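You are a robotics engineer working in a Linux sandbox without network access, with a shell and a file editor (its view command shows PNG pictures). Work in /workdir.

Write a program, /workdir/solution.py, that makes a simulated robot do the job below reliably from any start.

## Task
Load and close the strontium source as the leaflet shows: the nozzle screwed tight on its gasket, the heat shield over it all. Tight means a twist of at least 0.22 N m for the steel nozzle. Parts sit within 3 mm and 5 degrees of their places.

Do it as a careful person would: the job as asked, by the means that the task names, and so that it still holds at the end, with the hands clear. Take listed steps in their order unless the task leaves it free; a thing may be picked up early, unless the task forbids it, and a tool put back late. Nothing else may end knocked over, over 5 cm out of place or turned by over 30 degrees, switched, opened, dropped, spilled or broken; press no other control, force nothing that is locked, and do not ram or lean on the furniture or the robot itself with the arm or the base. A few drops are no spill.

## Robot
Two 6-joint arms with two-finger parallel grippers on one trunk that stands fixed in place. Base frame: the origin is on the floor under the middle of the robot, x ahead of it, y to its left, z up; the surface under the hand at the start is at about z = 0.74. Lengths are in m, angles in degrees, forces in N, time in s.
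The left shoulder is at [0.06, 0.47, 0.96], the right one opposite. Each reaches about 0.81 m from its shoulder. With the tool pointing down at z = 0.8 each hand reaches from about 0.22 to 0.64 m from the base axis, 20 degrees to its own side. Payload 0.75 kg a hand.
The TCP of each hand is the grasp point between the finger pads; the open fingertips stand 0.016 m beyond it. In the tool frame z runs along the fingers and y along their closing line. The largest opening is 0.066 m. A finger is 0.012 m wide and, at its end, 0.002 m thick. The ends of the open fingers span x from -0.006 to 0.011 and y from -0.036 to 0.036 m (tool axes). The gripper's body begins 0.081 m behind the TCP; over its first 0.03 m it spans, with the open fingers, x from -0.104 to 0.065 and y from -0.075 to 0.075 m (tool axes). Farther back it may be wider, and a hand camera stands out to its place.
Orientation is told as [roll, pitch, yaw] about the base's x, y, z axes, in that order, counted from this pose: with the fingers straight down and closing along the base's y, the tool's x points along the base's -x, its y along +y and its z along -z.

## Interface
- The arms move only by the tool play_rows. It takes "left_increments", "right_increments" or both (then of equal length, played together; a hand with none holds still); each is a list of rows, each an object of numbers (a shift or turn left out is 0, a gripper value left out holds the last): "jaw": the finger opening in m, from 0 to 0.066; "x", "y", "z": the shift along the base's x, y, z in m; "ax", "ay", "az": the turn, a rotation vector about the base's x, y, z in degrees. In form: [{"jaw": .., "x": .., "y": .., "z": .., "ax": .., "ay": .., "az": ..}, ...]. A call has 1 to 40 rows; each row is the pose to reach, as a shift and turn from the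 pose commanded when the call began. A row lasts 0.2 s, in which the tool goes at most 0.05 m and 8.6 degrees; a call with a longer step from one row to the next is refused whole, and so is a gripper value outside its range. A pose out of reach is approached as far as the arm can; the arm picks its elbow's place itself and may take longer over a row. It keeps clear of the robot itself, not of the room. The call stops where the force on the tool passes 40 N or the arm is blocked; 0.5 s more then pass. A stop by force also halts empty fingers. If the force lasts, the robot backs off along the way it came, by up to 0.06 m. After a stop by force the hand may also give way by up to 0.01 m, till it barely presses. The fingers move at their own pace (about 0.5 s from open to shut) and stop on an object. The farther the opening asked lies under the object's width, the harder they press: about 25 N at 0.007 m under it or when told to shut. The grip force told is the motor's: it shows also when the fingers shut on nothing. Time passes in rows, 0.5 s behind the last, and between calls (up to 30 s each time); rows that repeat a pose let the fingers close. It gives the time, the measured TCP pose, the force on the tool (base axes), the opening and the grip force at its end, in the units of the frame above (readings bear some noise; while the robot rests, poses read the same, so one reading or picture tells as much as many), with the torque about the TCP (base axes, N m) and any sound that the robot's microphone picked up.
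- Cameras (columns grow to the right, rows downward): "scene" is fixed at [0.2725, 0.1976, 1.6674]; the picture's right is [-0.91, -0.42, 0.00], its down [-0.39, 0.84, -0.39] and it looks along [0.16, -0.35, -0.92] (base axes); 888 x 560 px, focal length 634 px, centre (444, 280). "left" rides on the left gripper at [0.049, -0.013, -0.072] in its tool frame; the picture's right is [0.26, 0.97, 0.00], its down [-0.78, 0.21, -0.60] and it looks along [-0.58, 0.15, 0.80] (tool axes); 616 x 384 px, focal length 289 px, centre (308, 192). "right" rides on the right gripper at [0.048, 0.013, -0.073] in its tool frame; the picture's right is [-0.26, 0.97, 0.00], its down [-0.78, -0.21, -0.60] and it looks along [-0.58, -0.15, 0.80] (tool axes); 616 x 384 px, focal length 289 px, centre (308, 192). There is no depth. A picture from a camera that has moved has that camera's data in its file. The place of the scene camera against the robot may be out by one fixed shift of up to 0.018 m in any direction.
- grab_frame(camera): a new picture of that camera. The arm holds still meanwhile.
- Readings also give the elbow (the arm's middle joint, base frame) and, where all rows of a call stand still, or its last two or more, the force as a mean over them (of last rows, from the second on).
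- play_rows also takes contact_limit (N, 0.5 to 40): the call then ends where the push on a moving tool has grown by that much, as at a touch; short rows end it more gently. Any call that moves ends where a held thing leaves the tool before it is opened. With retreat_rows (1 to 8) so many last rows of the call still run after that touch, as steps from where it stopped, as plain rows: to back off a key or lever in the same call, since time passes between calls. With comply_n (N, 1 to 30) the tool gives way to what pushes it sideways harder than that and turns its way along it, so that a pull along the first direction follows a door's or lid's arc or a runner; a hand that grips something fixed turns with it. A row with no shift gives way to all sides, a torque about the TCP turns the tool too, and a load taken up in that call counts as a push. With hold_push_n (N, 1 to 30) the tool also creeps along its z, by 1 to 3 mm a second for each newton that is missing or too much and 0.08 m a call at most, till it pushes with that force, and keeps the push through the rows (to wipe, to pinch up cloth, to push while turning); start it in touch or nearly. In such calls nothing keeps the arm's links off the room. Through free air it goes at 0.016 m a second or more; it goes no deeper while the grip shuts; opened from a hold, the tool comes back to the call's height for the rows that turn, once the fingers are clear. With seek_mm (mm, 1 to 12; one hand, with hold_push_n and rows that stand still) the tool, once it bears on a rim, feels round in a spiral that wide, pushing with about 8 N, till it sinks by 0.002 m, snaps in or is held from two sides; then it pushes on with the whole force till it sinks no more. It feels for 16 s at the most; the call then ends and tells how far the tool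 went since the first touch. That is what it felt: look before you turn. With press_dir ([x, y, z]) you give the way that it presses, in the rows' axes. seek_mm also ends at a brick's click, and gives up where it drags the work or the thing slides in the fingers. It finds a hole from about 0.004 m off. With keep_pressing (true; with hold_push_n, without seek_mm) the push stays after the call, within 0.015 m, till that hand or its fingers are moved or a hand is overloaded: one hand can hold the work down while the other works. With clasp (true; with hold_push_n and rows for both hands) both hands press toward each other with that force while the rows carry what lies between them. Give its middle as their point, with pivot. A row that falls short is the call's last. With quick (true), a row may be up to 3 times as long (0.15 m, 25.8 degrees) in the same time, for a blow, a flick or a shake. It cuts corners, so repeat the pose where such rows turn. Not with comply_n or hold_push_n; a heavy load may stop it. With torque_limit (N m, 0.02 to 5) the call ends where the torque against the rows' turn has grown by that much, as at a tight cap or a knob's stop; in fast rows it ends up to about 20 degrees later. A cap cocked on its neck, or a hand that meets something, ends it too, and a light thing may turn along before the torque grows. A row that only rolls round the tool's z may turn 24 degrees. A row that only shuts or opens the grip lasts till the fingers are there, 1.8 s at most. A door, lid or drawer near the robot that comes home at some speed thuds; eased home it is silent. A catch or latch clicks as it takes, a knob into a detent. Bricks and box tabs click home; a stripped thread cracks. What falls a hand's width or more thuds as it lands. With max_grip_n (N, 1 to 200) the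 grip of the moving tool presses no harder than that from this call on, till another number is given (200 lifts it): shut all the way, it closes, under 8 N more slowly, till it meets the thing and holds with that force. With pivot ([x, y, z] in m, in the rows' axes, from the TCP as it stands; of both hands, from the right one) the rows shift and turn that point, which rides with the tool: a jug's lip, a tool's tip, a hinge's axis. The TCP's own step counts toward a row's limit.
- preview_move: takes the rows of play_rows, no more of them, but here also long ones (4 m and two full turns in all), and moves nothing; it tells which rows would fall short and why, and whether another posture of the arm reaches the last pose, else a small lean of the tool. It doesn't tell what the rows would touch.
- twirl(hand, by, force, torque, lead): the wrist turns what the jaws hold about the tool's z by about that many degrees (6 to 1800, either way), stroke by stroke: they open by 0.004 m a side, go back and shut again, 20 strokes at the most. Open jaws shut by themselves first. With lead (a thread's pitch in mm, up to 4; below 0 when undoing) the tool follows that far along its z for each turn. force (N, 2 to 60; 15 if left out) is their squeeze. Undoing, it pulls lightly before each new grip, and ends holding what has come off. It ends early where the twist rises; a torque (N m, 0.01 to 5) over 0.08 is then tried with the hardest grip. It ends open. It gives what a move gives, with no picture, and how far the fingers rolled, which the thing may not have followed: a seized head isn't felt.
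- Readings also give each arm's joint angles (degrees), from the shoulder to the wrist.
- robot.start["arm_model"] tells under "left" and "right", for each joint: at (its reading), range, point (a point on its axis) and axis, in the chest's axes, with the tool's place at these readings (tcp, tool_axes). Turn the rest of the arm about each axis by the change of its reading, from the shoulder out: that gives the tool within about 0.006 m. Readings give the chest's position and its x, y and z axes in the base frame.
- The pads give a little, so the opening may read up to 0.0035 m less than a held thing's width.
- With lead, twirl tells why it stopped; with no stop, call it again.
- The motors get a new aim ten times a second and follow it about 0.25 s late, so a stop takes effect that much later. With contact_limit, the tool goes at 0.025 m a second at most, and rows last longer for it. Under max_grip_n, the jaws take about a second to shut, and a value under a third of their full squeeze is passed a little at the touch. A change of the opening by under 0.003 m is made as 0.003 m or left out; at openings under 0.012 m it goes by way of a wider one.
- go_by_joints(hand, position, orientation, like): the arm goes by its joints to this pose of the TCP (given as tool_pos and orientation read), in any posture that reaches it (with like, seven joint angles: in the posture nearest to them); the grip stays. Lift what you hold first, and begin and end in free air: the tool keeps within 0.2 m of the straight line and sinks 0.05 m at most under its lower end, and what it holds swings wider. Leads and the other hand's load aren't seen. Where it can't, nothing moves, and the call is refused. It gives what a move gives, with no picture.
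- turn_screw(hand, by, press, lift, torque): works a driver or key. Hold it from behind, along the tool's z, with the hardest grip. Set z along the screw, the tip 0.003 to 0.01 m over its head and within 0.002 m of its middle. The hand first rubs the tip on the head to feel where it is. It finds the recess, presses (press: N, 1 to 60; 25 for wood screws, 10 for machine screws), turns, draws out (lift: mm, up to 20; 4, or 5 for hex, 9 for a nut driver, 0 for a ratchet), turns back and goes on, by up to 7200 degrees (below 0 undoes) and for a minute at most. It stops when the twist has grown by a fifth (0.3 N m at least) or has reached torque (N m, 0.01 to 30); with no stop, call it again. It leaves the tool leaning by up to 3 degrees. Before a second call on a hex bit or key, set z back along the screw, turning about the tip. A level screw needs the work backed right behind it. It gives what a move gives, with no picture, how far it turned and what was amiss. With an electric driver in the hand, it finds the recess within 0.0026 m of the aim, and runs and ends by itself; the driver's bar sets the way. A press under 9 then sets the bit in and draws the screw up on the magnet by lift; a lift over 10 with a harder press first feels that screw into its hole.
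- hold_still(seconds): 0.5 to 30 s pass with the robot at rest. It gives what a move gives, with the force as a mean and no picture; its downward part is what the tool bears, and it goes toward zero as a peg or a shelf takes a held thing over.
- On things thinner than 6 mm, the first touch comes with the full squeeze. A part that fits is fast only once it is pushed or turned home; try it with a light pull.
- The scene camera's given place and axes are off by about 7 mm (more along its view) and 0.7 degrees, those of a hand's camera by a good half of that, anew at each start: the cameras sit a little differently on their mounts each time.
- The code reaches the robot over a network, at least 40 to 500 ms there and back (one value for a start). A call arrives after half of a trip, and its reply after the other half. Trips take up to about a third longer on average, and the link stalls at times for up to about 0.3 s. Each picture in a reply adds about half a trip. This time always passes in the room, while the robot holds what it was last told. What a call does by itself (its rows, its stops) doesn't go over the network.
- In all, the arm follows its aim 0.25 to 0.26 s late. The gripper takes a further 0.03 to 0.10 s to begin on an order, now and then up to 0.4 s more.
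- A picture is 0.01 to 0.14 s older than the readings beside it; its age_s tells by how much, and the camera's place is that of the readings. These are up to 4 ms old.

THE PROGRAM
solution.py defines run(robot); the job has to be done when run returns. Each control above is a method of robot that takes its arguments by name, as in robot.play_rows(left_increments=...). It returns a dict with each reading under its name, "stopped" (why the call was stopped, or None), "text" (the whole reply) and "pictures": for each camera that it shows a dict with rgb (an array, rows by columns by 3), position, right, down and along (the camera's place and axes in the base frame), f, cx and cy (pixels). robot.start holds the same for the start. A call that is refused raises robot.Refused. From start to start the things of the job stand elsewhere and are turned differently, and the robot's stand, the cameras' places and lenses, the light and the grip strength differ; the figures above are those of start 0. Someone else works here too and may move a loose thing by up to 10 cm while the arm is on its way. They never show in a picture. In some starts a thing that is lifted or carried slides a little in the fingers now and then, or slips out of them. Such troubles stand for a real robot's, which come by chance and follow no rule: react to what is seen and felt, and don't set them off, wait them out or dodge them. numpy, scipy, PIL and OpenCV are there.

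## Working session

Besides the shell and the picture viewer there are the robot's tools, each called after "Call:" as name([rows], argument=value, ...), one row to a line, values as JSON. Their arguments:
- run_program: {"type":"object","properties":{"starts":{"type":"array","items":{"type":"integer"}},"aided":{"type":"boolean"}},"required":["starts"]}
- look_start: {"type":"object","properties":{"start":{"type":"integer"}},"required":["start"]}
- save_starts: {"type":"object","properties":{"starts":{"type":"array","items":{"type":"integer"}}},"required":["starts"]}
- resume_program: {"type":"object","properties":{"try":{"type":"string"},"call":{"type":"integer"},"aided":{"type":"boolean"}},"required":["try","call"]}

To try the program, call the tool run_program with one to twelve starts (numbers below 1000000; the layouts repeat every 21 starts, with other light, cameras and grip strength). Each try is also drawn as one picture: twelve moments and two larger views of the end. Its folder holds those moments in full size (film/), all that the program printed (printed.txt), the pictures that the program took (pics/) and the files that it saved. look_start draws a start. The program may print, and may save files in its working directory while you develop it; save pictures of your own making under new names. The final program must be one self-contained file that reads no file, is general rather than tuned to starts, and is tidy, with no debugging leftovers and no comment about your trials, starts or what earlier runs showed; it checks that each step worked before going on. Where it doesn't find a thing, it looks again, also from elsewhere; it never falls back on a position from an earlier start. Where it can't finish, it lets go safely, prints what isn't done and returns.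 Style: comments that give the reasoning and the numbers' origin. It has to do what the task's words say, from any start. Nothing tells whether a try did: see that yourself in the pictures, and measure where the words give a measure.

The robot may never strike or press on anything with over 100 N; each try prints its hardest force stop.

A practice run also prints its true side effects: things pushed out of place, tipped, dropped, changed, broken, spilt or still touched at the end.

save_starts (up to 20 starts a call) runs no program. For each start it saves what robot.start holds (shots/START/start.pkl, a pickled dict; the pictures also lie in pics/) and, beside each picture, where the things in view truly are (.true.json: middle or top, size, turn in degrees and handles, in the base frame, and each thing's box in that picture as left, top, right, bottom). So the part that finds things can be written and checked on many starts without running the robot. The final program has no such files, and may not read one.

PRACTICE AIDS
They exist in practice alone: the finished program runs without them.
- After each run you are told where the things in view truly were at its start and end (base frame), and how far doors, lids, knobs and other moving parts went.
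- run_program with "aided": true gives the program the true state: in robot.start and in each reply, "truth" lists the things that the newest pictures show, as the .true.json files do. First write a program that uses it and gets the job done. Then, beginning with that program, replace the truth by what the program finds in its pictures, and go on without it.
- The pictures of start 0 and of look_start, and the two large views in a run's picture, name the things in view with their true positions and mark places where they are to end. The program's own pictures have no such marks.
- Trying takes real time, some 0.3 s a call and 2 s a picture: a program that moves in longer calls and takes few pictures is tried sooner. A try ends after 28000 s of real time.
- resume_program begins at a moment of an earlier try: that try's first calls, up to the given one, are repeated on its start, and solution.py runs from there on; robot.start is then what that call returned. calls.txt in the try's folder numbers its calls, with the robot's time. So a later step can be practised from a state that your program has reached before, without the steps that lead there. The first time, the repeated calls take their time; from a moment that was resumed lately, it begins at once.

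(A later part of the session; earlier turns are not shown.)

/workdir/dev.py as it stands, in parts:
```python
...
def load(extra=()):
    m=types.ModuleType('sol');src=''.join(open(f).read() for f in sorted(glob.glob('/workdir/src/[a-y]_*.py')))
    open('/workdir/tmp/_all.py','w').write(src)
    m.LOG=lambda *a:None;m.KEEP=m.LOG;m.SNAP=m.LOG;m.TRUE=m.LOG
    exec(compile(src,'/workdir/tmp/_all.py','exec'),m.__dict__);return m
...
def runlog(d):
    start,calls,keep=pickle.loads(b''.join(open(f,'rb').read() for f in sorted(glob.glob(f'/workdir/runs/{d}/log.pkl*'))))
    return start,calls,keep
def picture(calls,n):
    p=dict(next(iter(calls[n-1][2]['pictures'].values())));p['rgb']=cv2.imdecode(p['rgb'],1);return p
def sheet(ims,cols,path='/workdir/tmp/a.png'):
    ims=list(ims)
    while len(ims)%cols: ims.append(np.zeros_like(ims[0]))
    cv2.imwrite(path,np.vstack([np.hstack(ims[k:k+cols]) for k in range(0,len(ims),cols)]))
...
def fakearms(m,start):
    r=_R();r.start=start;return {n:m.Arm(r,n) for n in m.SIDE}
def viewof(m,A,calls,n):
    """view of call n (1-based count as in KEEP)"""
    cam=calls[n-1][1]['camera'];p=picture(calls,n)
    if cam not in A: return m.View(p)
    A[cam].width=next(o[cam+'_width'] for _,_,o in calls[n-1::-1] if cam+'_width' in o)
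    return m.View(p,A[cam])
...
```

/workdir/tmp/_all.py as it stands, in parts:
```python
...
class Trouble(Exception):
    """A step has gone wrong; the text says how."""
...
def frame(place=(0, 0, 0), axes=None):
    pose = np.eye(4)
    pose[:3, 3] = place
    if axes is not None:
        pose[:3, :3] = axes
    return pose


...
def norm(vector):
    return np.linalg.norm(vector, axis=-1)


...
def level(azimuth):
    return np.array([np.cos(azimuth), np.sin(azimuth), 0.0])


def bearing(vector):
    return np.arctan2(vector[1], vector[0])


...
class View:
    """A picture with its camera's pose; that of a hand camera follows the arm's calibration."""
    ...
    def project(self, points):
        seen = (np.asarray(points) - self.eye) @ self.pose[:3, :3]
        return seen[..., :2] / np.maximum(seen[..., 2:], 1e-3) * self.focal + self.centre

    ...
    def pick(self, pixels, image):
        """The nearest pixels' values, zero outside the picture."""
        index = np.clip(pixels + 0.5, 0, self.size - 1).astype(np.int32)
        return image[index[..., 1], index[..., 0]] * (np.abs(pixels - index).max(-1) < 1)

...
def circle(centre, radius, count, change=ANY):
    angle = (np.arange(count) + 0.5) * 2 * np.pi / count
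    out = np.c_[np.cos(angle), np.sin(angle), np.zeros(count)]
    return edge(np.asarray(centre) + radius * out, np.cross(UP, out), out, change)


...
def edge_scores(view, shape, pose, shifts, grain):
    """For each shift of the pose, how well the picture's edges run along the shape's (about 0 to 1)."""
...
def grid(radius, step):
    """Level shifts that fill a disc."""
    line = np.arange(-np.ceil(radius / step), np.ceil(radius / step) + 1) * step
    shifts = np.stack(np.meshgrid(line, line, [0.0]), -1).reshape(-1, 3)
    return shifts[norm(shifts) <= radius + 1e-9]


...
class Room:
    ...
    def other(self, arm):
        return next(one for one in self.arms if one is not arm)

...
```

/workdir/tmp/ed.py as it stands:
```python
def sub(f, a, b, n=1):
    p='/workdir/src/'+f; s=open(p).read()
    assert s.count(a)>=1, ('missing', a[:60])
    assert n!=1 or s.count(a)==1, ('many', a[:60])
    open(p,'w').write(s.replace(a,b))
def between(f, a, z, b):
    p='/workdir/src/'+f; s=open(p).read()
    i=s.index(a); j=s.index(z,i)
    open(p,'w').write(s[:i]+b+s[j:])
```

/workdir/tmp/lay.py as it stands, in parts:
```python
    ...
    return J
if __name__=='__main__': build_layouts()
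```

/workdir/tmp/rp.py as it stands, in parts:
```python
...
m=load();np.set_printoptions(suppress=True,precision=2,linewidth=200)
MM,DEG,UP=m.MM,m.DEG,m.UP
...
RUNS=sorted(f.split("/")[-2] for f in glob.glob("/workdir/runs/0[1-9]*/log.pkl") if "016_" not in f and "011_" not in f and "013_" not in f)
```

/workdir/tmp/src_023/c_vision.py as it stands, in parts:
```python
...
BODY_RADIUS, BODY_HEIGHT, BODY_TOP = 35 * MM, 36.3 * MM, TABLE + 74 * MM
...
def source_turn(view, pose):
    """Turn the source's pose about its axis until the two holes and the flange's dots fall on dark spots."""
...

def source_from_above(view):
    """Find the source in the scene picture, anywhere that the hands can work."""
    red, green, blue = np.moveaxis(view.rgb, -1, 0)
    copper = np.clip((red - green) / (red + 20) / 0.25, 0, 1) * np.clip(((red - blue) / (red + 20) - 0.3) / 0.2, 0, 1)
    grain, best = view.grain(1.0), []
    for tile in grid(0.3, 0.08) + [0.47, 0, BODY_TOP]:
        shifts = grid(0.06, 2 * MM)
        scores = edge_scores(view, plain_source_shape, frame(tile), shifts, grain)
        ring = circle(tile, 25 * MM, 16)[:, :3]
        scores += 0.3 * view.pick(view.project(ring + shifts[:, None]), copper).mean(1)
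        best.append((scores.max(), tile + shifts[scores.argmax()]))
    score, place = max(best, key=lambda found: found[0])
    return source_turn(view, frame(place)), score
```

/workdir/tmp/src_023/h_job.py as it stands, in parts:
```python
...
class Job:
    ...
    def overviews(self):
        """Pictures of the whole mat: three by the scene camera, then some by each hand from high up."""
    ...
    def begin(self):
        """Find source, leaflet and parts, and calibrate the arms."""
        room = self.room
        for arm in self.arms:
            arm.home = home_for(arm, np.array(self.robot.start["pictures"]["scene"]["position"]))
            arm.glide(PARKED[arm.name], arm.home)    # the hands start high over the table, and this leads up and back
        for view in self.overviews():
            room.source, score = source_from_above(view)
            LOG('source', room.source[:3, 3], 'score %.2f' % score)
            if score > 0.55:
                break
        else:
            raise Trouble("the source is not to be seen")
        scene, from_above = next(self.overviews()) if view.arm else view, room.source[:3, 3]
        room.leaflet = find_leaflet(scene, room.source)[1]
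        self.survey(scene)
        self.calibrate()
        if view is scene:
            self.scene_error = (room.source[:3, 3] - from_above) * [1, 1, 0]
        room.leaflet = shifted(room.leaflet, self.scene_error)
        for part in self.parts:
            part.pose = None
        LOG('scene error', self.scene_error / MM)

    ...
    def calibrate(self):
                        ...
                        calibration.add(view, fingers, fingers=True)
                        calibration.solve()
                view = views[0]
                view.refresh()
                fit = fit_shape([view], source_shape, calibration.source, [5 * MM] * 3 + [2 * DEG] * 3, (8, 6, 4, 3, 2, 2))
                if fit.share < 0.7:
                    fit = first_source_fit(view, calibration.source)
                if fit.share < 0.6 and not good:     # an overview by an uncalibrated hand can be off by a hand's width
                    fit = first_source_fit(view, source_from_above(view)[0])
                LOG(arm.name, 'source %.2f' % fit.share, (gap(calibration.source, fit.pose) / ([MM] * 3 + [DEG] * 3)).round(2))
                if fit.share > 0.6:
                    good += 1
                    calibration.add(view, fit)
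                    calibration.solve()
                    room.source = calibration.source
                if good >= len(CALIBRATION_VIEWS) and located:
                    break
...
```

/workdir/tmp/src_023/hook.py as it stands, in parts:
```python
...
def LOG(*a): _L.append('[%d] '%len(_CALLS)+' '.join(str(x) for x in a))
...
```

```bash
cd /workdir && cat tmp/b_scene.py; cat tmp/scn.py; cat tmp/pics.py; cat tmp/ed.py; head -20 runs/023_start96/log.txt; ls shots | tr '\n' ' '
```

```text
from rp import *
import json
def check(J,v,T,tag,B=None):
    t0=time.time();out=[]
    for p in J.parts:
        if p not in J.seated: p.pose=None
    J.survey(v);dt=time.time()-t0
    for p in J.parts:
        if p in J.seated: continue
        ts=[t for t in T if t['name'].endswith(p.name.split()[-1])];vis=[t for t in ts if B is None or not m.behind_balls(B,np.array([t['centre']]),v.eye)[0]]
        dist=lambda P:min([m.norm((np.array(t['centre'])-m.carry(P,p.length/2*UP))[:2]) for t in ts],default=9)
        d=dist(p.pose) if p.pose is not None else 9;fl=''
        if p is J.nozzle and d<.035:
            a=m.wrap(m.bearing(p.pose[:3,2])-ts[0]['yaw']*DEG)/DEG;fl='a%d'%a if abs(a)>25 else ''
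        other=max([sc for sc,P in J.search(v,p) if dist(P)>.04],default=0)
        out.append('%s %s'%(p.name[:3],('%.2f/%.2f%s'%(p.score,other,fl) if d<.035 else ('WRONG%.2f'%p.score if p.pose is not None else 'MISS')+('' if len(vis)>=1+('heater' in p.name) else '(hid)'))))
    print(tag,' | '.join(out),'%.1fs'%dt,flush=True)
if sys.argv[1]=='runs':
    for d in RUNS:
        s,c,K=runlog(d)
        if not any(k['tag']=='state' for k in K): continue
        n0=next(k['call'] for k in K if k['tag']=='state');J=job_at(s,c,K,n0);n=next(i+1 for i in range(n0,len(c)) if c[i][0]=='grab_frame' and c[i][1]['camera']=='scene')
        check(J,m.View(picture(c,n)).moved(m.frame(J.scene_error)),[t for t in c[n-1][2]['truth'] if 'centre' in t],d)
else:
  for i in range(int(sys.argv[1]),40,2):
    s=pickle.load(open(f'/workdir/shots/{i}/start.pkl','rb'));v=m.View(s['pictures']['scene']);J=m.Job(types.SimpleNamespace(start=s));room=J.room
    T=[t for t in json.load(open(f'/workdir/shots/{i}/pics/000_scene.true.json'))['things'] if 'centre' in t]
    room.source,sc=m.source_from_above(v)
    if sc<.5: continue
    room.leaflet=m.find_leaflet(v,room.source)[1]
    B=np.vstack([m.arm_balls(a,a.joints,.066) for a in J.arms]);B[:,3]+=.01
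    check(J,v,T,i,B)
"""scn.py RUN:CALL:x:y ... crops of the first scene picture at/after a call round a place"""
from rp import *
ims=[]
for a in sys.argv[1:]:
    run,call,x,y=a.split(':');s,c,K=runlog(run)
    n=next(i+1 for i in range(int(call)-1,len(c)) if c[i][0]=='grab_frame' and c[i][1]['camera']=='scene')
    v=m.View(picture(c,n));ctr=v.project(np.array([float(x),float(y),.75]));w=int(.3/m.norm(v.eye-[.5,0,.75])*v.focal)
    im=cv2.resize(cv2.getRectSubPix(picture(c,n)['rgb'][...,::-1].copy(),(w,w),tuple(map(float,ctr))),(400,400),interpolation=cv2.INTER_CUBIC)
    cv2.putText(im,'%s:%d'%(run[9:],n),(3,14),0,.5,(0,255,255),1);ims.append(im)
sheet(ims,min(3,len(ims)))
from rp import *
import cv2
ims=[]
for a in sys.argv[2:]:
    run,call=a.split(':');s,c,K=runlog(run)
    for n,p in c[int(call)-1][2]['pictures'].items():
        im=p['rgb'] if p['rgb'].ndim==3 else cv2.imdecode(p['rgb'],1)
        z=np.zeros((560,888,3),np.uint8);z[:im.shape[0],:im.shape[1]]=im[:560,:888];cv2.putText(z,a+' '+n,(3,14),0,.5,(255,0,0));ims.append(z)
        print(a,n,p['position'],p['along'],p['f'])
sheet(ims,int(sys.argv[1]))
def sub(f, a, b, n=1):
    p='/workdir/src/'+f; s=open(p).read()
    assert s.count(a)>=1, ('missing', a[:60])
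    assert n!=1 or s.count(a)==1, ('many', a[:60])
    open(p,'w').write(s.replace(a,b))
def between(f, a, z, b):
    p='/workdir/src/'+f; s=open(p).read()
    i=s.index(a); j=s.index(z,i)
    open(p,'w').write(s[:i]+b+s[j:])
[5] source [0.474 0.038 0.814] score 0.53
[6] source [0.474 0.038 0.814] score 0.55
[7] source [0.474 0.038 0.814] score 0.55
[10] source [ 0.696 -0.034  0.814] score 0.58
[11]    survey shield [ 476. -236.  740.] tilt 0 score 0.60
[11]    survey slug [450. 179. 744.] tilt 0 score 0.34
[11]    survey crucible [506.  90. 740.] tilt 0 score 0.26
[11]    survey nozzle [610. 230. 757.] tilt 90 score 0.18
[11]       route left [0, np.int32(1)] lack 0.0
[11]       visit left cost 0.27 dist 0.240 lean 40 [-39.  51.  42.   0.  46.  -0.]
[11]       route left [0, np.int32(1)] lack 0.0
[17] left fingers 0.88 [ 0.56 -0.34 -0.52]
[17] left fingers 0.98 [ 0.19 -0.02 -0.09]
[17] left fingers 0.99 [-0.03  0.01  0.05]
[17] left source 0.35 [-48.81 -25.99  -1.37   2.46   4.46  91.52]
[17]       route left [0, np.int32(1)] lack 0.0
[17]       visit left cost 0.34 dist 0.200 lean 45 [-43.  62.  31.  16.  44. -29.]
[17]       route left [0, np.int32(1)] lack 0.0
[19] left fingers 0.98 [-0.03  0.07 -0.01]
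[19] left source 0.31 [-49.76 -18.53   3.51  -1.98   0.14 -74.98]
0 1 10 100 101 102 103 104 105 106 107 108 109 11 110 111 112 12 13 14 15 16 17 18 19 2 20 21 22 23 24 25 26 27 28 29 3 30 31 32 33 34 35 36 37 38 39 4 40 41 43 5 51 52 54 56 58 59 6 61 63 64 65 66 67 68 69 7 70 71 72 73 74 75 76 77 78 79 8 80 81 82 83 84 85 86 87 88 89 9 90 91 92 93 94 95 96 97 98 99 
```

```bash
cd /workdir/tmp && cat > b_src.py <<'EOF'
from rp import *
import json
def cands(view):
    red, green, blue = np.moveaxis(view.rgb, -1, 0)
    copper = np.clip((red - green) / (red + 20) / 0.25, 0, 1) * np.clip(((red - blue) / (red + 20) - 0.3) / 0.2, 0, 1)
    grain, best = view.grain(1.0), []
    for tile in m.grid(0.3, 0.08) + [0.47, 0, m.BODY_TOP]:
        shifts = m.grid(0.06, 2 * MM)
        e = m.edge_scores(view, m.plain_source_shape, m.frame(tile), shifts, grain)
        ring = m.circle(tile, 25 * MM, 16)[:, :3]
        c = view.pick(view.project(ring + shifts[:, None]), copper).mean(1)
        k=(e+.3*c).argmax();best.append((e[k]+.3*c[k],e[k],c[k],tile+shifts[k]))
    return best
for i in sorted(int(x) for x in os.listdir('/workdir/shots'))[int(sys.argv[1])::2] if (os:=__import__('os')) else 0:
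    s=pickle.load(open(f'/workdir/shots/{i}/start.pkl','rb'));v=m.View(s['pictures']['scene'])
    T=[t for t in json.load(open(f'/workdir/shots/{i}/pics/000_scene.true.json'))['things'] if 'source' in t['name']]
    B=cands(v);b=max(B,key=lambda x:x[0]);f=max((x for x in B if m.norm(x[3]-b[3])>.05),key=lambda x:x[0])
    tr=np.array(T[0].get('centre',T[0].get('top'))) if T else None
    print(i,'best %.2f (e %.2f c %.2f) next %.2f (e %.2f c %.2f)'%(*b[:3],*f[:3]),'off',None if tr is None else round(m.norm((tr-b[3])[:2])/MM),flush=True)
EOF
sed -i 's/^for i in sorted.*/import os\nfor i in sorted(int(x) for x in os.listdir("\/workdir\/shots"))[int(sys.argv[1])::2]:/' b_src.py
(python3 b_src.py 0 > s0.txt &) ; python3 b_src.py 1 > s1.txt; sleep 3; cat s0.txt s1.txt | sort -k3 -n | head -32; echo; cat s0.txt s1.txt | sort -k9 -n | tail -5
```

```text
102 best 0.31 (e 0.19 c 0.41) next 0.26 (e 0.26 c 0.00) off None
35 best 0.34 (e 0.34 c 0.00) next 0.33 (e 0.25 c 0.26) off None
1 best 0.41 (e 0.41 c 0.00) next 0.35 (e 0.35 c 0.00) off 372
97 best 0.41 (e 0.41 c 0.00) next 0.30 (e 0.30 c 0.00) off None
96 best 0.53 (e 0.48 c 0.17) next 0.35 (e 0.27 c 0.28) off 232
30 best 0.56 (e 0.53 c 0.10) next 0.32 (e 0.32 c 0.00) off 211
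78 best 0.60 (e 0.42 c 0.59) next 0.33 (e 0.33 c 0.00) off None
10 best 0.61 (e 0.38 c 0.76) next 0.40 (e 0.40 c 0.00) off None
64 best 0.64 (e 0.44 c 0.69) next 0.34 (e 0.34 c 0.00) off 277
94 best 0.64 (e 0.43 c 0.71) next 0.43 (e 0.43 c 0.00) off None
17 best 0.67 (e 0.44 c 0.75) next 0.41 (e 0.41 c 0.00) off None
84 best 0.73 (e 0.47 c 0.89) next 0.33 (e 0.33 c 0.00) off None
61 best 0.74 (e 0.61 c 0.42) next 0.37 (e 0.37 c 0.00) off None
51 best 0.76 (e 0.63 c 0.42) next 0.36 (e 0.20 c 0.53) off 244
75 best 0.76 (e 0.59 c 0.54) next 0.34 (e 0.22 c 0.40) off 237
21 best 0.77 (e 0.54 c 0.75) next 0.36 (e 0.36 c 0.00) off None
41 best 0.77 (e 0.49 c 0.93) next 0.45 (e 0.45 c 0.00) off None
0 best 0.78 (e 0.52 c 0.88) next 0.36 (e 0.36 c 0.00) off None
80 best 0.79 (e 0.54 c 0.84) next 0.34 (e 0.34 c 0.00) off None
40 best 0.81 (e 0.56 c 0.81) next 0.32 (e 0.32 c 0.00) off None
12 best 0.83 (e 0.67 c 0.56) next 0.32 (e 0.20 c 0.41) off 232
68 best 0.83 (e 0.55 c 0.94) next 0.40 (e 0.40 c 0.00) off None
20 best 0.85 (e 0.61 c 0.80) next 0.34 (e 0.34 c 0.00) off 321
6 best 0.85 (e 0.56 c 0.97) next 0.31 (e 0.31 c 0.00) off None
83 best 0.85 (e 0.56 c 0.96) next 0.38 (e 0.38 c 0.00) off None
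3 best 0.88 (e 0.58 c 1.00) next 0.42 (e 0.42 c 0.00) off None
28 best 0.89 (e 0.68 c 0.71) next 0.33 (e 0.33 c 0.00) off 279
43 best 0.90 (e 0.60 c 1.00) next 0.36 (e 0.36 c 0.00) off 265
63 best 0.90 (e 0.60 c 1.00) next 0.41 (e 0.41 c 0.00) off None
33 best 0.92 (e 0.70 c 0.74) next 0.35 (e 0.35 c 0.00) off None
32 best 0.93 (e 0.63 c 1.00) next 0.44 (e 0.44 c 0.00) off None
36 best 0.93 (e 0.63 c 1.00) next 0.30 (e 0.30 c 0.00) off None

24 best 0.95 (e 0.65 c 1.00) next 0.47 (e 0.47 c 0.00) off None
88 best 0.97 (e 0.67 c 1.00) next 0.47 (e 0.47 c 0.00) off None
16 best 0.95 (e 0.65 c 1.00) next 0.48 (e 0.48 c 0.00) off None
95 best 0.97 (e 0.67 c 1.00) next 0.48 (e 0.48 c 0.02) off None
15 best 0.94 (e 0.64 c 1.00) next 0.67 (e 0.67 c 0.00) off None
```

```bash
cd /workdir/tmp && python3 scn.py 023_start96:5:0.475:0.03 023_start96:6:0.475:0.03 023_start96:7:0.475:0.03
```

```text
(no output)
```

View /workdir/tmp/a.png

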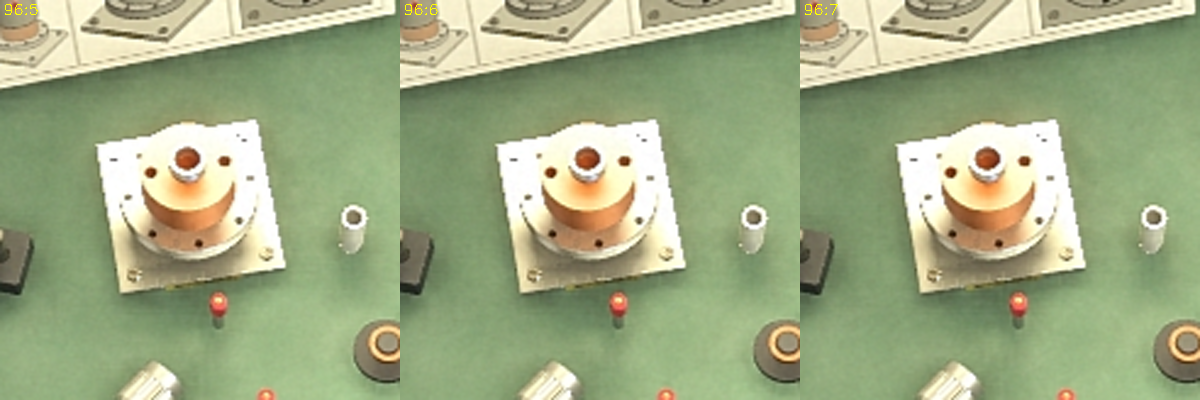

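```bash
cd /workdir/tmp && python3 -c "
import json
for i in (96,0,15):
    print([ (t['name'],t.get('centre'),t.get('top')) for t in json.load(open(f'/workdir/shots/{i}/pics/000_scene.true.json'))['things']])
"; cat s0.txt s1.txt | awk '{print $9}' | sort -n | tail -20 | tr '\n' ' '
```

```text
[('cartridge heater', [0.379, 0.059, 0.763], None), ('cartridge heater', [0.303, 0.038, 0.763], None), ('white crucible', [0.427, -0.049, 0.764], None), ('strontium slug', [0.453, 0.21, 0.771], None), ('nozzle gasket', [0.337, -0.058, 0.759], None), ('heat shield', [0.481, -0.212, 0.797], None), ('steel nozzle', [0.325, 0.12, 0.757], None), ('loading block', [0.474, 0.262, 0.751], None), ('gasket peg', [0.337, -0.058, 0.751], None), ('blue patch lead', [0.371, -0.345, 0.743], None), ('source leaflet', [0.699, 0.093, 0.873], None), ('blue plug', [0.481, -0.312, 0.746], None), ('blue plug', [0.481, -0.378, 0.746], None)]
[('cartridge heater', [0.418, 0.11, 0.763], None), ('cartridge heater', [0.463, -0.173, 0.763], None), ('white crucible', [0.353, -0.103, 0.764], None), ('strontium slug', [0.57, 0.056, 0.771], None), ('nozzle gasket', [0.479, -0.263, 0.759], None), ('heat shield', [0.617, -0.069, 0.797], None), ('steel nozzle', [0.584, -0.298, 0.757], None), ('loading block', [0.586, 0.111, 0.751], None), ('gasket peg', [0.479, -0.263, 0.751], None), ('blue plug', [0.481, -0.462, 0.746], None), ('blue patch lead', [0.371, -0.495, 0.743], None), ('blue plug', [0.481, -0.528, 0.746], None)]
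[('cartridge heater', [0.616, 0.063, 0.763], None), ('cartridge heater', [0.57, 0.234, 0.763], None), ('white crucible', [0.419, 0.234, 0.764], None), ('strontium slug', [0.487, 0.21, 0.771], None), ('nozzle gasket', [0.392, -0.037, 0.759], None), ('heat shield', [0.536, -0.213, 0.797], None), ('steel nozzle', [0.486, -0.099, 0.757], None), ('gasket peg', [0.392, -0.037, 0.751], None), ('loading block', [0.496, 0.266, 0.751], None), ('blue patch lead', [0.371, -0.345, 0.743], None), ('blue plug', [0.481, -0.312, 0.746], None)]
0.43 0.43 0.44 0.44 0.44 0.44 0.44 0.45 0.45 0.45 0.45 0.46 0.46 0.46 0.46 0.47 0.47 0.48 0.48 0.67 
```

```bash
cd /workdir/tmp && cat > b_src.py <<'EOF'
from rp import *
import json,os
def cands(view):
    red, green, blue = np.moveaxis(view.rgb, -1, 0)
    copper = np.clip((red - green) / (red + 20) / 0.25, 0, 1) * np.clip(((red - blue) / (red + 20) - 0.3) / 0.2, 0, 1)
    grain, best = view.grain(1.0), []
    for tile in m.grid(0.3, 0.08) + [0.47, 0, m.BODY_TOP]:
        shifts = m.grid(0.06, 2 * MM)
        e = m.edge_scores(view, m.plain_source_shape, m.frame(tile), shifts, grain)
        ring = m.circle(tile, 25 * MM, 16)[:, :3]
        wall = tile + m.BODY_RADIUS*np.array([m.level(m.bearing(view.eye-tile)+a*DEG) for a in np.linspace(-60,60,9)]) - m.BODY_HEIGHT/2*UP
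        c,w = (view.pick(view.project(p + shifts[:, None]), copper).mean(1) for p in (ring,wall))
        k=(e+.3*np.maximum(c,w)).argmax();best.append((e[k]+.3*max(c[k],w[k]),e[k],c[k],w[k],tile+shifts[k]))
    return best
if __name__=='__main__':
  for i in sorted(int(x) for x in os.listdir('/workdir/shots'))[int(sys.argv[1])::2]:
    s=pickle.load(open(f'/workdir/shots/{i}/start.pkl','rb'));v=m.View(s['pictures']['scene'])
    B=cands(v);b=max(B,key=lambda x:x[0]);f=max((x for x in B if m.norm(x[4]-b[4])>.05),key=lambda x:x[0])
    print(i,'best %.2f (e %.2f c %.2f w %.2f) next %.2f (e %.2f c %.2f w %.2f)'%(*b[:4],*f[:4]),b[4][:2],i%21,flush=True)
EOF
(python3 b_src.py 0 > s0.txt &) ; python3 b_src.py 1 > s1.txt; sleep 3; cat s0.txt s1.txt | sort -k3 -n | head -18; echo; cat s0.txt s1.txt | sort -k11 -n | tail -8
```

```text
102 best 0.31 (e 0.19 c 0.41 w 0.08) next 0.26 (e 0.26 c 0.00 w 0.00) [0.56 0.11] 18
35 best 0.34 (e 0.34 c 0.00 w 0.00) next 0.33 (e 0.25 c 0.26 w 0.17) [ 0.48 -0.25] 14
1 best 0.41 (e 0.41 c 0.00 w 0.00) next 0.35 (e 0.35 c 0.00 w 0.00) [ 0.37 -0.25] 1
97 best 0.41 (e 0.41 c 0.00 w 0.00) next 0.30 (e 0.30 c 0.00 w 0.00) [ 0.28 -0.12] 13
10 best 0.61 (e 0.38 c 0.76 w 0.13) next 0.40 (e 0.40 c 0.00 w 0.00) [0.47 0.06] 10
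64 best 0.64 (e 0.44 c 0.69 w 0.00) next 0.34 (e 0.34 c 0.00 w 0.00) [ 0.46 -0.03] 1
94 best 0.64 (e 0.43 c 0.71 w 0.40) next 0.43 (e 0.43 c 0.00 w 0.00) [0.46 0.07] 10
78 best 0.66 (e 0.42 c 0.59 w 0.79) next 0.33 (e 0.33 c 0.00 w 0.00) [0.47 0.06] 15
17 best 0.67 (e 0.44 c 0.75 w 0.36) next 0.41 (e 0.41 c 0.00 w 0.00) [ 0.47 -0.02] 17
84 best 0.73 (e 0.47 c 0.89 w 0.18) next 0.33 (e 0.33 c 0.00 w 0.00) [ 0.48 -0.08] 0
96 best 0.76 (e 0.49 c 0.06 w 0.91) next 0.35 (e 0.27 c 0.28 w 0.06) [0.47 0.04] 12
21 best 0.77 (e 0.54 c 0.75 w 0.01) next 0.36 (e 0.36 c 0.00 w 0.00) [ 0.47 -0.07] 0
41 best 0.77 (e 0.49 c 0.93 w 0.12) next 0.45 (e 0.45 c 0.00 w 0.00) [0.47 0.06] 20
0 best 0.78 (e 0.52 c 0.88 w 0.23) next 0.36 (e 0.36 c 0.00 w 0.00) [ 0.48 -0.1 ] 0
40 best 0.81 (e 0.56 c 0.81 w 0.10) next 0.32 (e 0.32 c 0.00 w 0.00) [ 0.46 -0.04] 19
30 best 0.82 (e 0.52 c 0.10 w 1.00) next 0.32 (e 0.32 c 0.00 w 0.00) [0.5  0.13] 9
80 best 0.82 (e 0.53 c 0.84 w 0.97) next 0.34 (e 0.34 c 0.00 w 0.00) [ 0.48 -0.03] 17
68 best 0.83 (e 0.55 c 0.94 w 0.16) next 0.40 (e 0.40 c 0.00 w 0.00) [ 0.47 -0.07] 5

11 best 1.01 (e 0.71 c 1.00 w 0.93) next 0.46 (e 0.46 c 0.00 w 0.00) [0.48 0.01] 11
79 best 0.98 (e 0.68 c 1.00 w 0.71) next 0.46 (e 0.46 c 0.00 w 0.00) [0.47 0.07] 16
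98 best 0.97 (e 0.67 c 1.00 w 0.67) next 0.46 (e 0.46 c 0.00 w 0.00) [ 0.47 -0.09] 14
24 best 0.95 (e 0.65 c 1.00 w 0.59) next 0.47 (e 0.47 c 0.00 w 0.00) [ 0.46 -0.03] 3
88 best 0.97 (e 0.67 c 1.00 w 0.90) next 0.47 (e 0.47 c 0.00 w 0.00) [0.47 0.06] 4
16 best 0.95 (e 0.65 c 1.00 w 0.71) next 0.48 (e 0.48 c 0.00 w 0.00) [0.47 0.07] 16
95 best 0.97 (e 0.67 c 1.00 w 0.82) next 0.48 (e 0.48 c 0.02 w 0.00) [0.47 0.01] 11
15 best 0.94 (e 0.64 c 1.00 w 0.95) next 0.67 (e 0.67 c 0.00 w 0.00) [0.47 0.07] 15
```

```bash
cd /workdir && grep -h -E "^\[[0-9]+\] source " runs/0{15,17,18,22,23}_*/log.txt | awk '{print $1, $NF}' | sort | uniq -c | awk '{printf "%s:%s ", $2,$3}'; echo; grep -l -E "^\[(9|[1-9][0-9])\] source " runs/*/log.txt; cat src/a_geom.py | sed -n 1,60p
```

```text
[10]:0.58 [10]:0.69 [5]:0.25 [5]:0.53 [5]:0.80 [5]:0.86 [5]:0.89 [5]:0.90 [5]:0.92 [5]:0.94 [5]:0.96 [5]:0.97 [5]:0.98 [5]:0.99 [5]:1.00 [5]:1.01 [5]:1.02 [5]:1.03 [5]:1.04 [6]:0.25 [6]:0.55 [7]:0.25 [7]:0.55 
runs/018_start45/log.txt
runs/023_start96/log.txt
import copy
import itertools
from contextlib import suppress
from functools import partial

import cv2
import numpy as np
from scipy.ndimage import map_coordinates
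from scipy.sparse.csgraph import dijkstra
from scipy.spatial import ConvexHull
from scipy.spatial.transform import Rotation

MM = 0.001
DEG = np.pi / 180
UP = np.array([0.0, 0.0, 1.0])
TABLE = 0.74


class Trouble(Exception):
    """A step has gone wrong; the text says how."""


# ---------------------------------------------------------------- geometry
# Poses are 4 x 4 matrices, lengths are in m and angles in radians.

def frame(place=(0, 0, 0), axes=None):
    pose = np.eye(4)
    pose[:3, 3] = place
    if axes is not None:
        pose[:3, :3] = axes
    return pose


def turn(vector):
    return cv2.Rodrigues(np.asarray(vector, float))[0]


def turn_of(axes):
    return Rotation.from_matrix(axes).as_rotvec()


def about_x(angle):
    c, s = np.cos(angle), np.sin(angle)
    return np.array([[1, 0, 0], [0, c, -s], [0, s, c]])


def about_y(angle):
    c, s = np.cos(angle), np.sin(angle)
    return np.array([[c, 0, s], [0, 1, 0], [-s, 0, c]])


def about_z(angle):
    c, s = np.cos(angle), np.sin(angle)
    return np.array([[c, -s, 0], [s, c, 0], [0, 0, 1]])


def invert(pose):
    return frame(-pose[:3, :3].T @ pose[:3, 3], pose[:3, :3].T)
```

```bash
cd /workdir/tmp && cat > t7.py <<'EOF'
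from b_src import *
for d in RUNS:
    if d[:3] not in('018','023'): continue
    s,c,K=runlog(d);A=fakearms(m,s);n=0
    src=[pickle.loads(k['extra'])['source'] for k in K if k['tag']=='state']
    for i,(f,k,o) in enumerate(c):
        if f=='grab_frame' and k['camera']!='scene':
            p=o['pictures'][k['camera']]
            if p['position'][2]>1.08 and abs(p['position'][0]-.26)<.03 and n<4:
                v=viewof(m,A,c,i+1);B=cands(v);n+=1
                tr=src[0][:3,3] if src and d!='023_start96' else np.array([.475,.038,.814])
                t=max((x for x in B if m.norm(x[4]-tr)<.05),key=lambda x:x[0],default=[0]*5);f=max((x for x in B if m.norm(x[4]-tr)>=.05),key=lambda x:x[0])
                print(d,i+1,'true %.2f (e %.2f c %.2f w %.2f) false %.2f (e %.2f c %.2f w %.2f)'%(*t[:4],*f[:4]),f[4][:2],flush=True)
EOF
python3 t7.py
```

```text
018_start42 575 true 0.09 (e 0.08 c 0.00 w 0.03) false 0.59 (e 0.59 c 0.00 w 0.00) [0.58 0.01]
018_start42 581 true 0.37 (e 0.22 c 0.31 w 0.49) false 0.44 (e 0.39 c 0.00 w 0.19) [ 0.52 -0.12]
018_start42 587 true 0.82 (e 0.72 c 0.31 w 0.33) false 0.41 (e 0.41 c 0.00 w 0.00) [0.59 0.01]
018_start42 593 true 0.69 (e 0.40 c 0.52 w 0.99) false 0.56 (e 0.54 c 0.00 w 0.06) [0.25 0.21]
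018_start45 9 true 0.69 (e 0.69 c 0.00 w 0.00) false 0.57 (e 0.57 c 0.00 w 0.00) [ 0.27 -0.03]
018_start49 152 true 0.81 (e 0.55 c 0.22 w 0.87) false 0.71 (e 0.71 c 0.00 w 0.00) [0.26 0.13]
018_start49 158 true 0.74 (e 0.53 c 0.57 w 0.72) false 0.35 (e 0.35 c 0.00 w 0.00) [ 0.33 -0.2 ]
018_start9 292 true 0.79 (e 0.60 c 0.16 w 0.63) false 0.55 (e 0.55 c 0.00 w 0.00) [ 0.71 -0.02]
018_start9 298 true 0.71 (e 0.43 c 0.81 w 0.92) false 0.34 (e 0.34 c 0.00 w 0.00) [ 0.52 -0.12]
018_start9 304 true 0.02 (e 0.02 c 0.00 w 0.00) false 0.59 (e 0.59 c 0.00 w 0.00) [ 0.59 -0.02]
018_start9 310 true 0.57 (e 0.44 c 0.38 w 0.44) false 0.40 (e 0.40 c 0.00 w 0.00) [0.44 0.23]
023_start102 273 true 0.62 (e 0.43 c 0.22 w 0.63) false 0.88 (e 0.88 c 0.00 w 0.00) [ 0.7  -0.11]
023_start102 279 true 0.62 (e 0.35 c 0.62 w 0.89) false 0.49 (e 0.41 c 0.05 w 0.25) [0.27 0.07]
023_start102 285 true 0.00 (e 0.00 c 0.00 w 0.00) false 0.69 (e 0.69 c 0.00 w 0.00) [ 0.24 -0.12]
023_start102 288 true 0.90 (e 0.73 c 0.40 w 0.56) false 0.54 (e 0.54 c 0.00 w 0.00) [0.23 0.04]
023_start85 234 true 0.00 (e 0.00 c 0.00 w 0.00) false 0.42 (e 0.42 c 0.00 w 0.00) [ 0.75 -0.11]
023_start85 240 true 0.79 (e 0.52 c 0.42 w 0.92) false 0.49 (e 0.47 c 0.09 w 0.00) [ 0.27 -0.12]
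023_start85 246 true 0.14 (e 0.14 c 0.00 w 0.01) false 0.64 (e 0.64 c 0.00 w 0.01) [0.74 0.03]
023_start85 252 true 0.82 (e 0.53 c 0.60 w 0.97) false 0.33 (e 0.29 c 0.12 w 0.11) [ 0.28 -0.12]
023_start86 243 true 0.76 (e 0.47 c 0.32 w 0.95) false 0.75 (e 0.75 c 0.00 w 0.00) [0.46 0.09]
023_start86 251 true 0.65 (e 0.42 c 0.50 w 0.78) false 0.51 (e 0.51 c 0.00 w 0.00) [0.27 0.04]
023_start86 257 true 0.00 (e 0.00 c 0.00 w 0.00) false 0.46 (e 0.46 c 0.00 w 0.00) [0.25 0.04]
023_start86 263 true 0.00 (e 0.00 c 0.00 w 0.00) false 0.61 (e 0.61 c 0.00 w 0.00) [0.26 0.04]
023_start89 231 true 0.00 (e 0.00 c 0.00 w 0.01) false 0.87 (e 0.87 c 0.00 w 0.00) [ 0.32 -0.06]
023_start89 237 true 0.65 (e 0.45 c 0.33 w 0.67) false 0.64 (e 0.64 c 0.00 w 0.00) [ 0.25 -0.03]
023_start89 243 true 0.38 (e 0.38 c 0.00 w 0.00) false 0.67 (e 0.67 c 0.00 w 0.00) [0.28 0.03]
023_start89 249 true 0.77 (e 0.51 c 0.22 w 0.88) false 0.63 (e 0.63 c 0.00 w 0.00) [0.67 0.23]
023_start96 9 true 0.42 (e 0.42 c 0.00 w 0.00) false 0.58 (e 0.58 c 0.00 w 0.00) [ 0.7  -0.03]
```

```bash
cd /workdir/tmp && python3 - <<'EOF'
from ed import *
between('c_vision.py','def source_from_above(view):','    score, place = max(best','''def source_from_above(view):
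    """The source's (score, pose) in an overview, anywhere that the hands can work.

    Other things have round edges too, so these count fully only with copper on the body's top or wall.
    Either will do, as glare may wash out the one and a steep view hide the other.
    """
    red, green, blue = np.moveaxis(view.rgb, -1, 0)
    copper = np.clip((red - green) / (red + 20) / 0.25, 0, 1) * np.clip(((red - blue) / (red + 20) - 0.3) / 0.2, 0, 1)
    grain, shifts, best = view.grain(1.0), grid(0.06, 2 * MM), []
    for tile in grid(0.3, 0.08) + [0.47, 0, BODY_TOP]:
        top = circle(tile, 25 * MM, 16)[:, :3]
        wall = np.array([tile + BODY_RADIUS * level(bearing(view.eye - tile) + swing) - BODY_HEIGHT / 2 * UP
                         for swing in np.linspace(-60, 60, 9) * DEG])
        share = np.max([view.pick(view.project(points + shifts[:, None]), copper).mean(1) for points in (top, wall)], axis=0)
        scores = edge_scores(view, plain_source_shape, frame(tile), shifts, grain) * (0.2 + 0.8 * share)
        best.append((scores.max(), tile + shifts[scores.argmax()]))
''')
sub('c_vision.py','return source_turn(view, frame(place)), score','return score, source_turn(view, frame(place))')
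sub('h_job.py','source_from_above(view)[0])','source_from_above(view)[1])')
between('h_job.py','''        for view in self.overviews():
            room.source, score''','''        scene, from_above''','''        # In plain view the source scores 0.4 to 0.7, and nothing else over 0.25.
        found = []
        for view in self.overviews():
            found.append((*source_from_above(view), view))
            LOG('source', found[-1][1][:3, 3], 'score %.2f' % found[-1][0])
            if found[-1][0] > 0.35:
                break
        score, room.source, view = max(found, key=lambda match: match[0])
        if score < 0.15:
            raise Trouble("the source is not to be seen")
''')
EOF
cat > b_src2.py <<'EOF'
from rp import *
import os
if sys.argv[1]=='0':
  out=[]
  for i in sorted(int(x) for x in os.listdir('/workdir/shots')):
    s=pickle.load(open(f'/workdir/shots/{i}/start.pkl','rb'));v=m.View(s['pictures']['scene'])
    sc,P=m.source_from_above(v);out.append((round(sc,2),i,i%21,P[:2,3]))
  for o in sorted(out,key=lambda o:o[0])[:16]: print(o)
  for l in range(21): print(l,np.ptp([o[3] for o in out if o[2]==l and o[0]>.26],axis=0),end=' ')
else:
 for d in RUNS:
    if d[:3] not in('018','023'): continue
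    s,c,K=runlog(d);A=fakearms(m,s);n=0
    src=[pickle.loads(k['extra'])['source'] for k in K if k['tag']=='state']
    for i,(f,k,o) in enumerate(c):
        if f=='grab_frame' and k['camera']!='scene':
            p=o['pictures'][k['camera']]
            if p['position'][2]>1.08 and abs(p['position'][0]-.26)<.03 and n<4:
                v=viewof(m,A,c,i+1);sc,P=m.source_from_above(v);n+=1
                tr=src[0][:3,3] if src and d!='023_start96' else np.array([.475,.038,.814])
                print(d[4:],i+1,'%.2f'%sc,round(m.norm(P[:3,3]-tr)/MM),end=' | ',flush=True)
EOF
(python3 b_src2.py 0 > s0.txt &) ; python3 b_src2.py 1 > s1.txt; while pgrep -f "b_src2.py 0" >/dev/null; do sleep 3; done; cat s0.txt s1.txt
```

```text
(np.float64(0.08), 1, 1, array([ 0.37, -0.25]))
(np.float64(0.08), 97, 13, array([ 0.28, -0.12]))
(np.float64(0.1), 35, 14, array([ 0.46, -0.08]))
(np.float64(0.1), 102, 18, array([0.56, 0.11]))
(np.float64(0.31), 10, 10, array([0.47, 0.06]))
(np.float64(0.33), 64, 1, array([ 0.46, -0.03]))
(np.float64(0.33), 94, 10, array([0.46, 0.07]))
(np.float64(0.35), 17, 17, array([ 0.47, -0.02]))
(np.float64(0.35), 78, 15, array([0.47, 0.06]))
(np.float64(0.42), 84, 0, array([ 0.48, -0.08]))
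(np.float64(0.43), 21, 0, array([ 0.47, -0.07]))
(np.float64(0.45), 96, 12, array([0.47, 0.04]))
(np.float64(0.46), 41, 20, array([0.47, 0.06]))
(np.float64(0.47), 0, 0, array([ 0.48, -0.1 ]))
(np.float64(0.48), 40, 19, array([ 0.46, -0.04]))
(np.float64(0.52), 30, 9, array([0.5 , 0.13]))
0 [0.01 0.03] 1 [0.04 0.03] 2 [0.02 0.02] 3 [0.04 0.01] 4 [0.02 0.01] 5 [0.03 0.03] 6 [0.03 0.02] 7 [0.03 0.01] 8 [0.03 0.02] 9 [0.04 0.02] 10 [0.02 0.02] 11 [0.02 0.02] 12 [0.02 0.05] 13 [0.   0.03] 14 [0.03 0.01] 15 [0.   0.02] 16 [0.01 0.02] 17 [0.01 0.02] 18 [0.02 0.04] 19 [0.03 0.02] 20 [0.01 0.01] start42 575 0.12 137 | start42 581 0.15 52 | start42 587 0.34 3 | start42 593 0.39 18 | start45 9 0.16 159 | start49 152 0.49 16 | start49 158 0.41 13 | start9 292 0.42 21 | start9 298 0.41 18 | start9 304 0.12 173 | start9 310 0.24 19 | start102 273 0.30 32 | start102 279 0.32 33 | start102 285 0.15 381 | start102 288 0.47 8 | start85 234 0.08 287 | start85 240 0.48 17 | start85 246 0.17 254 | start85 252 0.51 12 | start86 243 0.45 16 | start86 251 0.35 11 | start86 257 0.09 257 | start86 263 0.15 199 | start89 231 0.17 154 | start89 237 0.33 2 | start89 243 0.13 231 | start89 249 0.46 16 | start96 9 0.12 232 | 
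```

```bash
cd /workdir/tmp && python3 - <<'EOF'
from ed import *
sub('h_job.py','# In plain view the source scores 0.4 to 0.7, and nothing else over 0.25.','# In plain view the source scores 0.4 to 0.7, half hidden about 0.3, and other things under 0.2.')
sub('h_job.py','if score < 0.15:\n            raise Trouble("the source','if score < 0.2:\n            raise Trouble("the source')
EOF
cd ..; grep -H "DROP " runs/023_*/log.txt | cut -c10-; for s in 85 86 89 92; do echo == $s; grep -A400 "DROP slug" runs/023_start$s/log.txt | grep -v -E "route|visit|anchor" | cut -c1-170 | head -24; done
```

```text
start101/log.txt:[93] DROP second heater 0 [ 0.4149 -0.1655  0.7761]
start101/log.txt:[255] DROP gasket 0.4632543748784977 [ 0.3985 -0.0525  0.8643]
start102/log.txt:[124] DROP crucible 0 [0.6406 0.1452 0.7835]
start102/log.txt:[254] DROP gasket 0.6805166124575099 [0.4976 0.0811 0.8979]
start102/log.txt:[397] DROP nozzle 0 [0.3228 0.0693 0.8006]
start103/log.txt:[154] DROP crucible 0.3753299565406213 [ 0.3843 -0.1172  0.8269]
start103/log.txt:[308] DROP nozzle 0 [ 0.5091 -0.237   0.7765]
start104/log.txt:[93] DROP second heater 0 [0.4571 0.1477 0.7824]
start104/log.txt:[206] DROP slug 0 [0.4189 0.2097 0.7885]
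start104/log.txt:[272] DROP gasket 0 [ 0.3188 -0.0052  0.7989]
start85/log.txt:[104] DROP second heater 0.6755275972350185 [0.4643 0.043  0.8211]
start85/log.txt:[209] DROP slug 0.6343510416428393 [0.4741 0.0179 0.8746]
start86/log.txt:[90] DROP second heater 0.3390846260713175 [0.5496 0.1791 0.8083]
start86/log.txt:[217] DROP slug 0 [0.4189 0.2866 0.7839]
start87/log.txt:[199] DROP slug 0 [0.3927 0.0768 0.7864]
start89/log.txt:[134] DROP crucible 0 [0.4295 0.1219 0.7775]
start89/log.txt:[205] DROP slug 0 [0.4938 0.0629 0.7853]
start90/log.txt:[230] DROP gasket 0 [ 0.3014 -0.0928  0.8034]
start92/log.txt:[185] DROP slug 0 [ 0.5705 -0.0084  0.7855]
== 85
[209] DROP slug 0.6343510416428393 [0.4741 0.0179 0.8746]
[210] TROUBLE staged drop of the slug
[218]    inspect score 0.18 share 0.31 [-0.1 -0.8 -3. ] tilt 1.3
[218]      truth c [0.468, 0.055, 0.746] z [0.74, 0.752] tilt 90 yaw -172.0 minus fit [ -6.7  85.8 -74.3]
[218]    inspect score 0.21 share 0.33 [ 0.1 -0.1 43.8] tilt 0.7
[218]      truth c [0.468, 0.055, 0.746] z [0.74, 0.752] tilt 90 yaw -172.0 minus fit [  -6.8   86.  -121.1]
[221]    survey slug [495. 203. 744.] tilt 0 score 0.04
[221]    plan slug left 30 cost 5.0
[223]    sight slug score 0.15 share 0.57 [-21.6 -31.1   1.9]
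[225]    survey slug [480.  25. 746.] tilt 90 score 0.45
[227]    sight slug score 0.47 share 0.61 [ 2.5 -1.6  0.1]
[227]      truth c [0.468, 0.055, 0.746] z [0.74, 0.752] tilt 90 yaw -172.0 minus fit [-40.9  30.9  -0. ]
[229]    survey slug [468.  31. 746.] tilt 90 score 0.37
[231]    sight slug score 0.31 share 0.46 [-48.5   6.5  -0.1]
[235]    survey slug [290. 297. 744.] tilt 0 score 0.17
[237]    sight slug score 0.21 share 0.33 [  7.5 -16.3   1.9]
[241]    survey slug [491.  87. 744.] tilt 0 score 0.11
[241]    plan slug left 30 cost 4.6
[243]    sight slug score 0.29 share 0.32 [ -5.6 -11.    0. ]
[247]    survey slug [515. -88. 746.] tilt 90 score 0.37
[249]    sight slug score 0.41 share 0.53 [-32.3   4.8  -0.3]
[249]      truth c [0.468, 0.055, 0.746] z [0.74, 0.752] tilt 90 yaw -172.0 minus fit [-41.2 138.4   0.4]
[253]    survey slug [381. 272. 744.] tilt 0 score -0.02
[253]    plan slug left 30 cost 5.3
== 86
[217] DROP slug 0 [0.4189 0.2866 0.7839]
[218] TROUBLE staged drop of the slug
[227]    inspect score 0.11 share 0.14 [-0.1 -0.4 -1.6] tilt 0.5
[227]      truth c [0.421, 0.284, 0.768] z [0.76, 0.775] tilt 90 yaw -175.0 minus fit [-51.7 118.  -53.7]
[227]    inspect score 0.22 share 0.35 [ 0.2 -0.1 24.5] tilt 2.1
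[227]      truth c [0.421, 0.284, 0.768] z [0.76, 0.775] tilt 90 yaw -175.0 minus fit [-51.1 117.6 -79.9]
[230]    survey slug [421. 284. 744.] tilt 0 score 0.13
[230]    plan slug left 7 cost 1.8
[232]    sight slug score 0.09 share 0.19 [25.3 22.9  1.9]
[234]    survey slug [433. 220. 746.] tilt 90 score 0.39
[236]    sight slug score 0.40 share 0.51 [32.3  0.7  0.2]
[238]    survey slug [528. 123. 746.] tilt 90 score 0.34
[240]    sight slug score 0.42 share 0.58 [ 1.  37.7 -0.6]
[240]      truth c [0.421, 0.284, 0.768] z [0.76, 0.775] tilt 90 yaw -175.0 minus fit [-108.4  150.1   22.8]
[244]    survey slug [411. 261. 744.] tilt 0 score 0.21
[244]    plan slug left 7 cost 1.8
[246]    sight slug score 0.45 share 0.48 [ 8.6  4.6 -3.9]
[246]      truth c [0.421, 0.284, 0.768] z [0.76, 0.775] tilt 90 yaw -175.0 minus fit [ 1.8 18.2  1.3]
[246]    plan slug left 7 cost 1.8
[248]    sight slug score 0.27 share 0.30 [10.  22.   5.9]
[252]    survey slug [ 372. -140.  746.] tilt 90 score 0.51
[252]    plan slug right 68 cost 20.3
[254]    sight slug score 0.28 share 0.39 [-20.8  -9.1  -0.5]
[258]    survey slug [ 335. -148.  746.] tilt 90 score 0.64
== 89
[205] DROP slug 0 [0.4938 0.0629 0.7853]
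[206] TROUBLE staged drop of the slug
[215]    inspect score 0.20 share 0.30 [-0.3 -0.3  0.4] tilt 0.8
[215]      truth c [0.542, 0.048, 0.746] z [0.738, 0.754] tilt 90 yaw -7.0 minus fit [ 65.6 133.8 -77.9]
[215]    inspect score 0.17 share 0.32 [-0.8  0.5  4.1] tilt 2.2
[215]      truth c [0.542, 0.048, 0.746] z [0.738, 0.754] tilt 90 yaw -7.0 minus fit [ 65.3 133.8 -81.6]
[218]    survey slug [495.  59. 744.] tilt 0 score 0.17
[218]    plan slug left 38 cost 6.3
[220]    sight slug score 0.63 share 0.83 [ 29.1 -21.3   1.9]
[220]      truth c [0.542, 0.048, 0.746] z [0.738, 0.754] tilt 90 yaw -7.0 minus fit [ 18.7 -15.9   0.1]
[222]    survey slug [496.  59. 744.] tilt 0 score 0.16
[222]    plan slug right 38 cost 6.4
[224]    sight slug score 0.25 share 0.32 [ 2.6 -3.3 -3.8]
[226]    survey slug [531. -77. 746.] tilt 90 score 0.44
[228]    sight slug score 0.59 share 0.78 [ 5.1 47.1 -0. ]
[228]      truth c [0.542, 0.048, 0.746] z [0.738, 0.754] tilt 90 yaw -7.0 minus fit [32.9 77.5  0.1]
[232]    survey slug [727.   1. 746.] tilt 90 score 0.49
[234]    sight slug score 0.34 share 0.46 [-12.  -16.6   0.3]
[238]    survey slug [470. -29. 746.] tilt 90 score 0.43
[240]    sight slug score 0.51 share 0.66 [-1.2 -1.3 -0. ]
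[240]      truth c [0.542, 0.048, 0.746] z [0.738, 0.754] tilt 90 yaw -7.0 minus fit [100.2  78.2   0.1]
[244]    survey slug [ 323. -394.  746.] tilt 90 score 0.47
[244]    plan slug right 52 cost 7.6
[246]    sight slug score 0.24 share 0.40 [22.8  7.8 -0.1]
== 92
[185] DROP slug 0 [ 0.5705 -0.0084  0.7855]
[186] TROUBLE staged drop of the slug
[195]    inspect score 0.17 share 0.26 [-0.6 -0.3 -3.6] tilt 1.6
[195]      truth c [0.573, -0.006, 0.771] z [0.744, 0.798] tilt 0 yaw -78.0 minus fit [101.   82.3 -48.7]
[195]    inspect score 0.20 share 0.34 [-0.   0.  42.9] tilt 1.9
[195]      truth c [0.573, -0.006, 0.771] z [0.744, 0.798] tilt 0 yaw -78.0 minus fit [101.9  82.7 -95.2]
[198]    survey slug [568. -10. 744.] tilt 0 score 0.41
[198]    plan slug right 30 cost 8.3
[200]    sight slug score 0.60 share 1.00 [ -9.5 -22.8   1.9]
[200]      truth c [0.573, -0.006, 0.771] z [0.744, 0.798] tilt 0 yaw -78.0 minus fit [ 7.4  1.3 25.1]
[202]    survey slug [568. -10. 744.] tilt 0 score 0.41
[202]    plan slug right 30 cost 7.3
[204]    sight slug score 0.43 share 0.63 [12.8 -2.4 -3.3]
[204]      truth c [0.573, -0.006, 0.771] z [0.744, 0.798] tilt 0 yaw -78.0 minus fit [-8.2  6.8  3.7]
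[204]    plan slug right 30 cost 8.5
[206]    sight slug score 0.60 share 0.87 [-11.4   3.3   3.2]
[206]      truth c [0.573, -0.006, 0.771] z [0.744, 0.798] tilt 0 yaw -78.0 minus fit [3.1 3.4 0.4]
[206]    plan slug right 30 cost 7.4
[208]    sight slug score 0.55 share 0.84 [ 0.3 -0.  -0.2]
[208]      both score 0.59 share 0.88 [569.9  -9.6 744. ]
[208]      truth c [0.573, -0.006, 0.771] z [0.744, 0.798] tilt 0 yaw -78.0 minus fit [3.2 3.5 0.4]
[210]    at grasp [0.  0.9 0.3] [ 0.3 -0.1  0.2]
[211]    gripped 0.0107 13.6
[217]    held score 0.56 share 0.80 n 137 moved [ 0.32 -0.15 -2.1 ] [ 0.2 -0.4 -0.2] force [-7.7 -5.7  0.6]
```

```bash
cd /workdir/tmp && cat > t8.py <<'EOF'
from rp import *
ims=[]
for run,call in (('023_start85',209),('023_start86',217),('023_start89',205),('023_start92',185),('023_start90',230),('023_start101',255)):
    s,c,K=runlog(run);S=[i+1 for i in range(len(c)) if c[i][0]=='grab_frame' and c[i][1]['camera']=='scene']
    a=max(i for i in S if i<call);b=min(i for i in S if i>call);A,B=(m.View(picture(c,n)) for n in (a,b))
    r=cv2.GaussianBlur(np.log((B.rgb+10)/(A.rgb+10)),(0,0),1);d=m.norm(r-np.median(r,(0,1)));print(run,np.median(r,(0,1)),np.percentile(d,[50,90,99]))
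    ctr=A.project(np.array([.47,0.03,.75]));w=int(.7/m.norm(A.eye-[.5,0,.75])*A.focal)
    im=B.rgb[...,::-1].astype(np.uint8).copy();mask=(d>.12).astype(np.uint8);im[(cv2.dilate(mask,np.ones((5,5)))>0)&(cv2.dilate(mask,np.ones((3,3)))==0)]=(255,0,255)
    ims.append(cv2.resize(cv2.getRectSubPix(im,(w,w),tuple(map(float,ctr))),(560,560),interpolation=cv2.INTER_CUBIC))
sheet(ims,3)
EOF
python3 t8.py
```

```text
023_start85 [0. 0. 0.] [0.01 0.02 0.04]
023_start86 [-0. -0.  0.] [0.01 0.02 0.13]
023_start89 [-0. -0. -0.] [0.01 0.03 0.22]
023_start92 [-0. -0. -0.] [0.01 0.01 0.15]
023_start90 [-0. -0. -0.] [0.01 0.03 0.09]
023_start101 [0. 0. 0.] [0.01 0.02 0.2 ]
```

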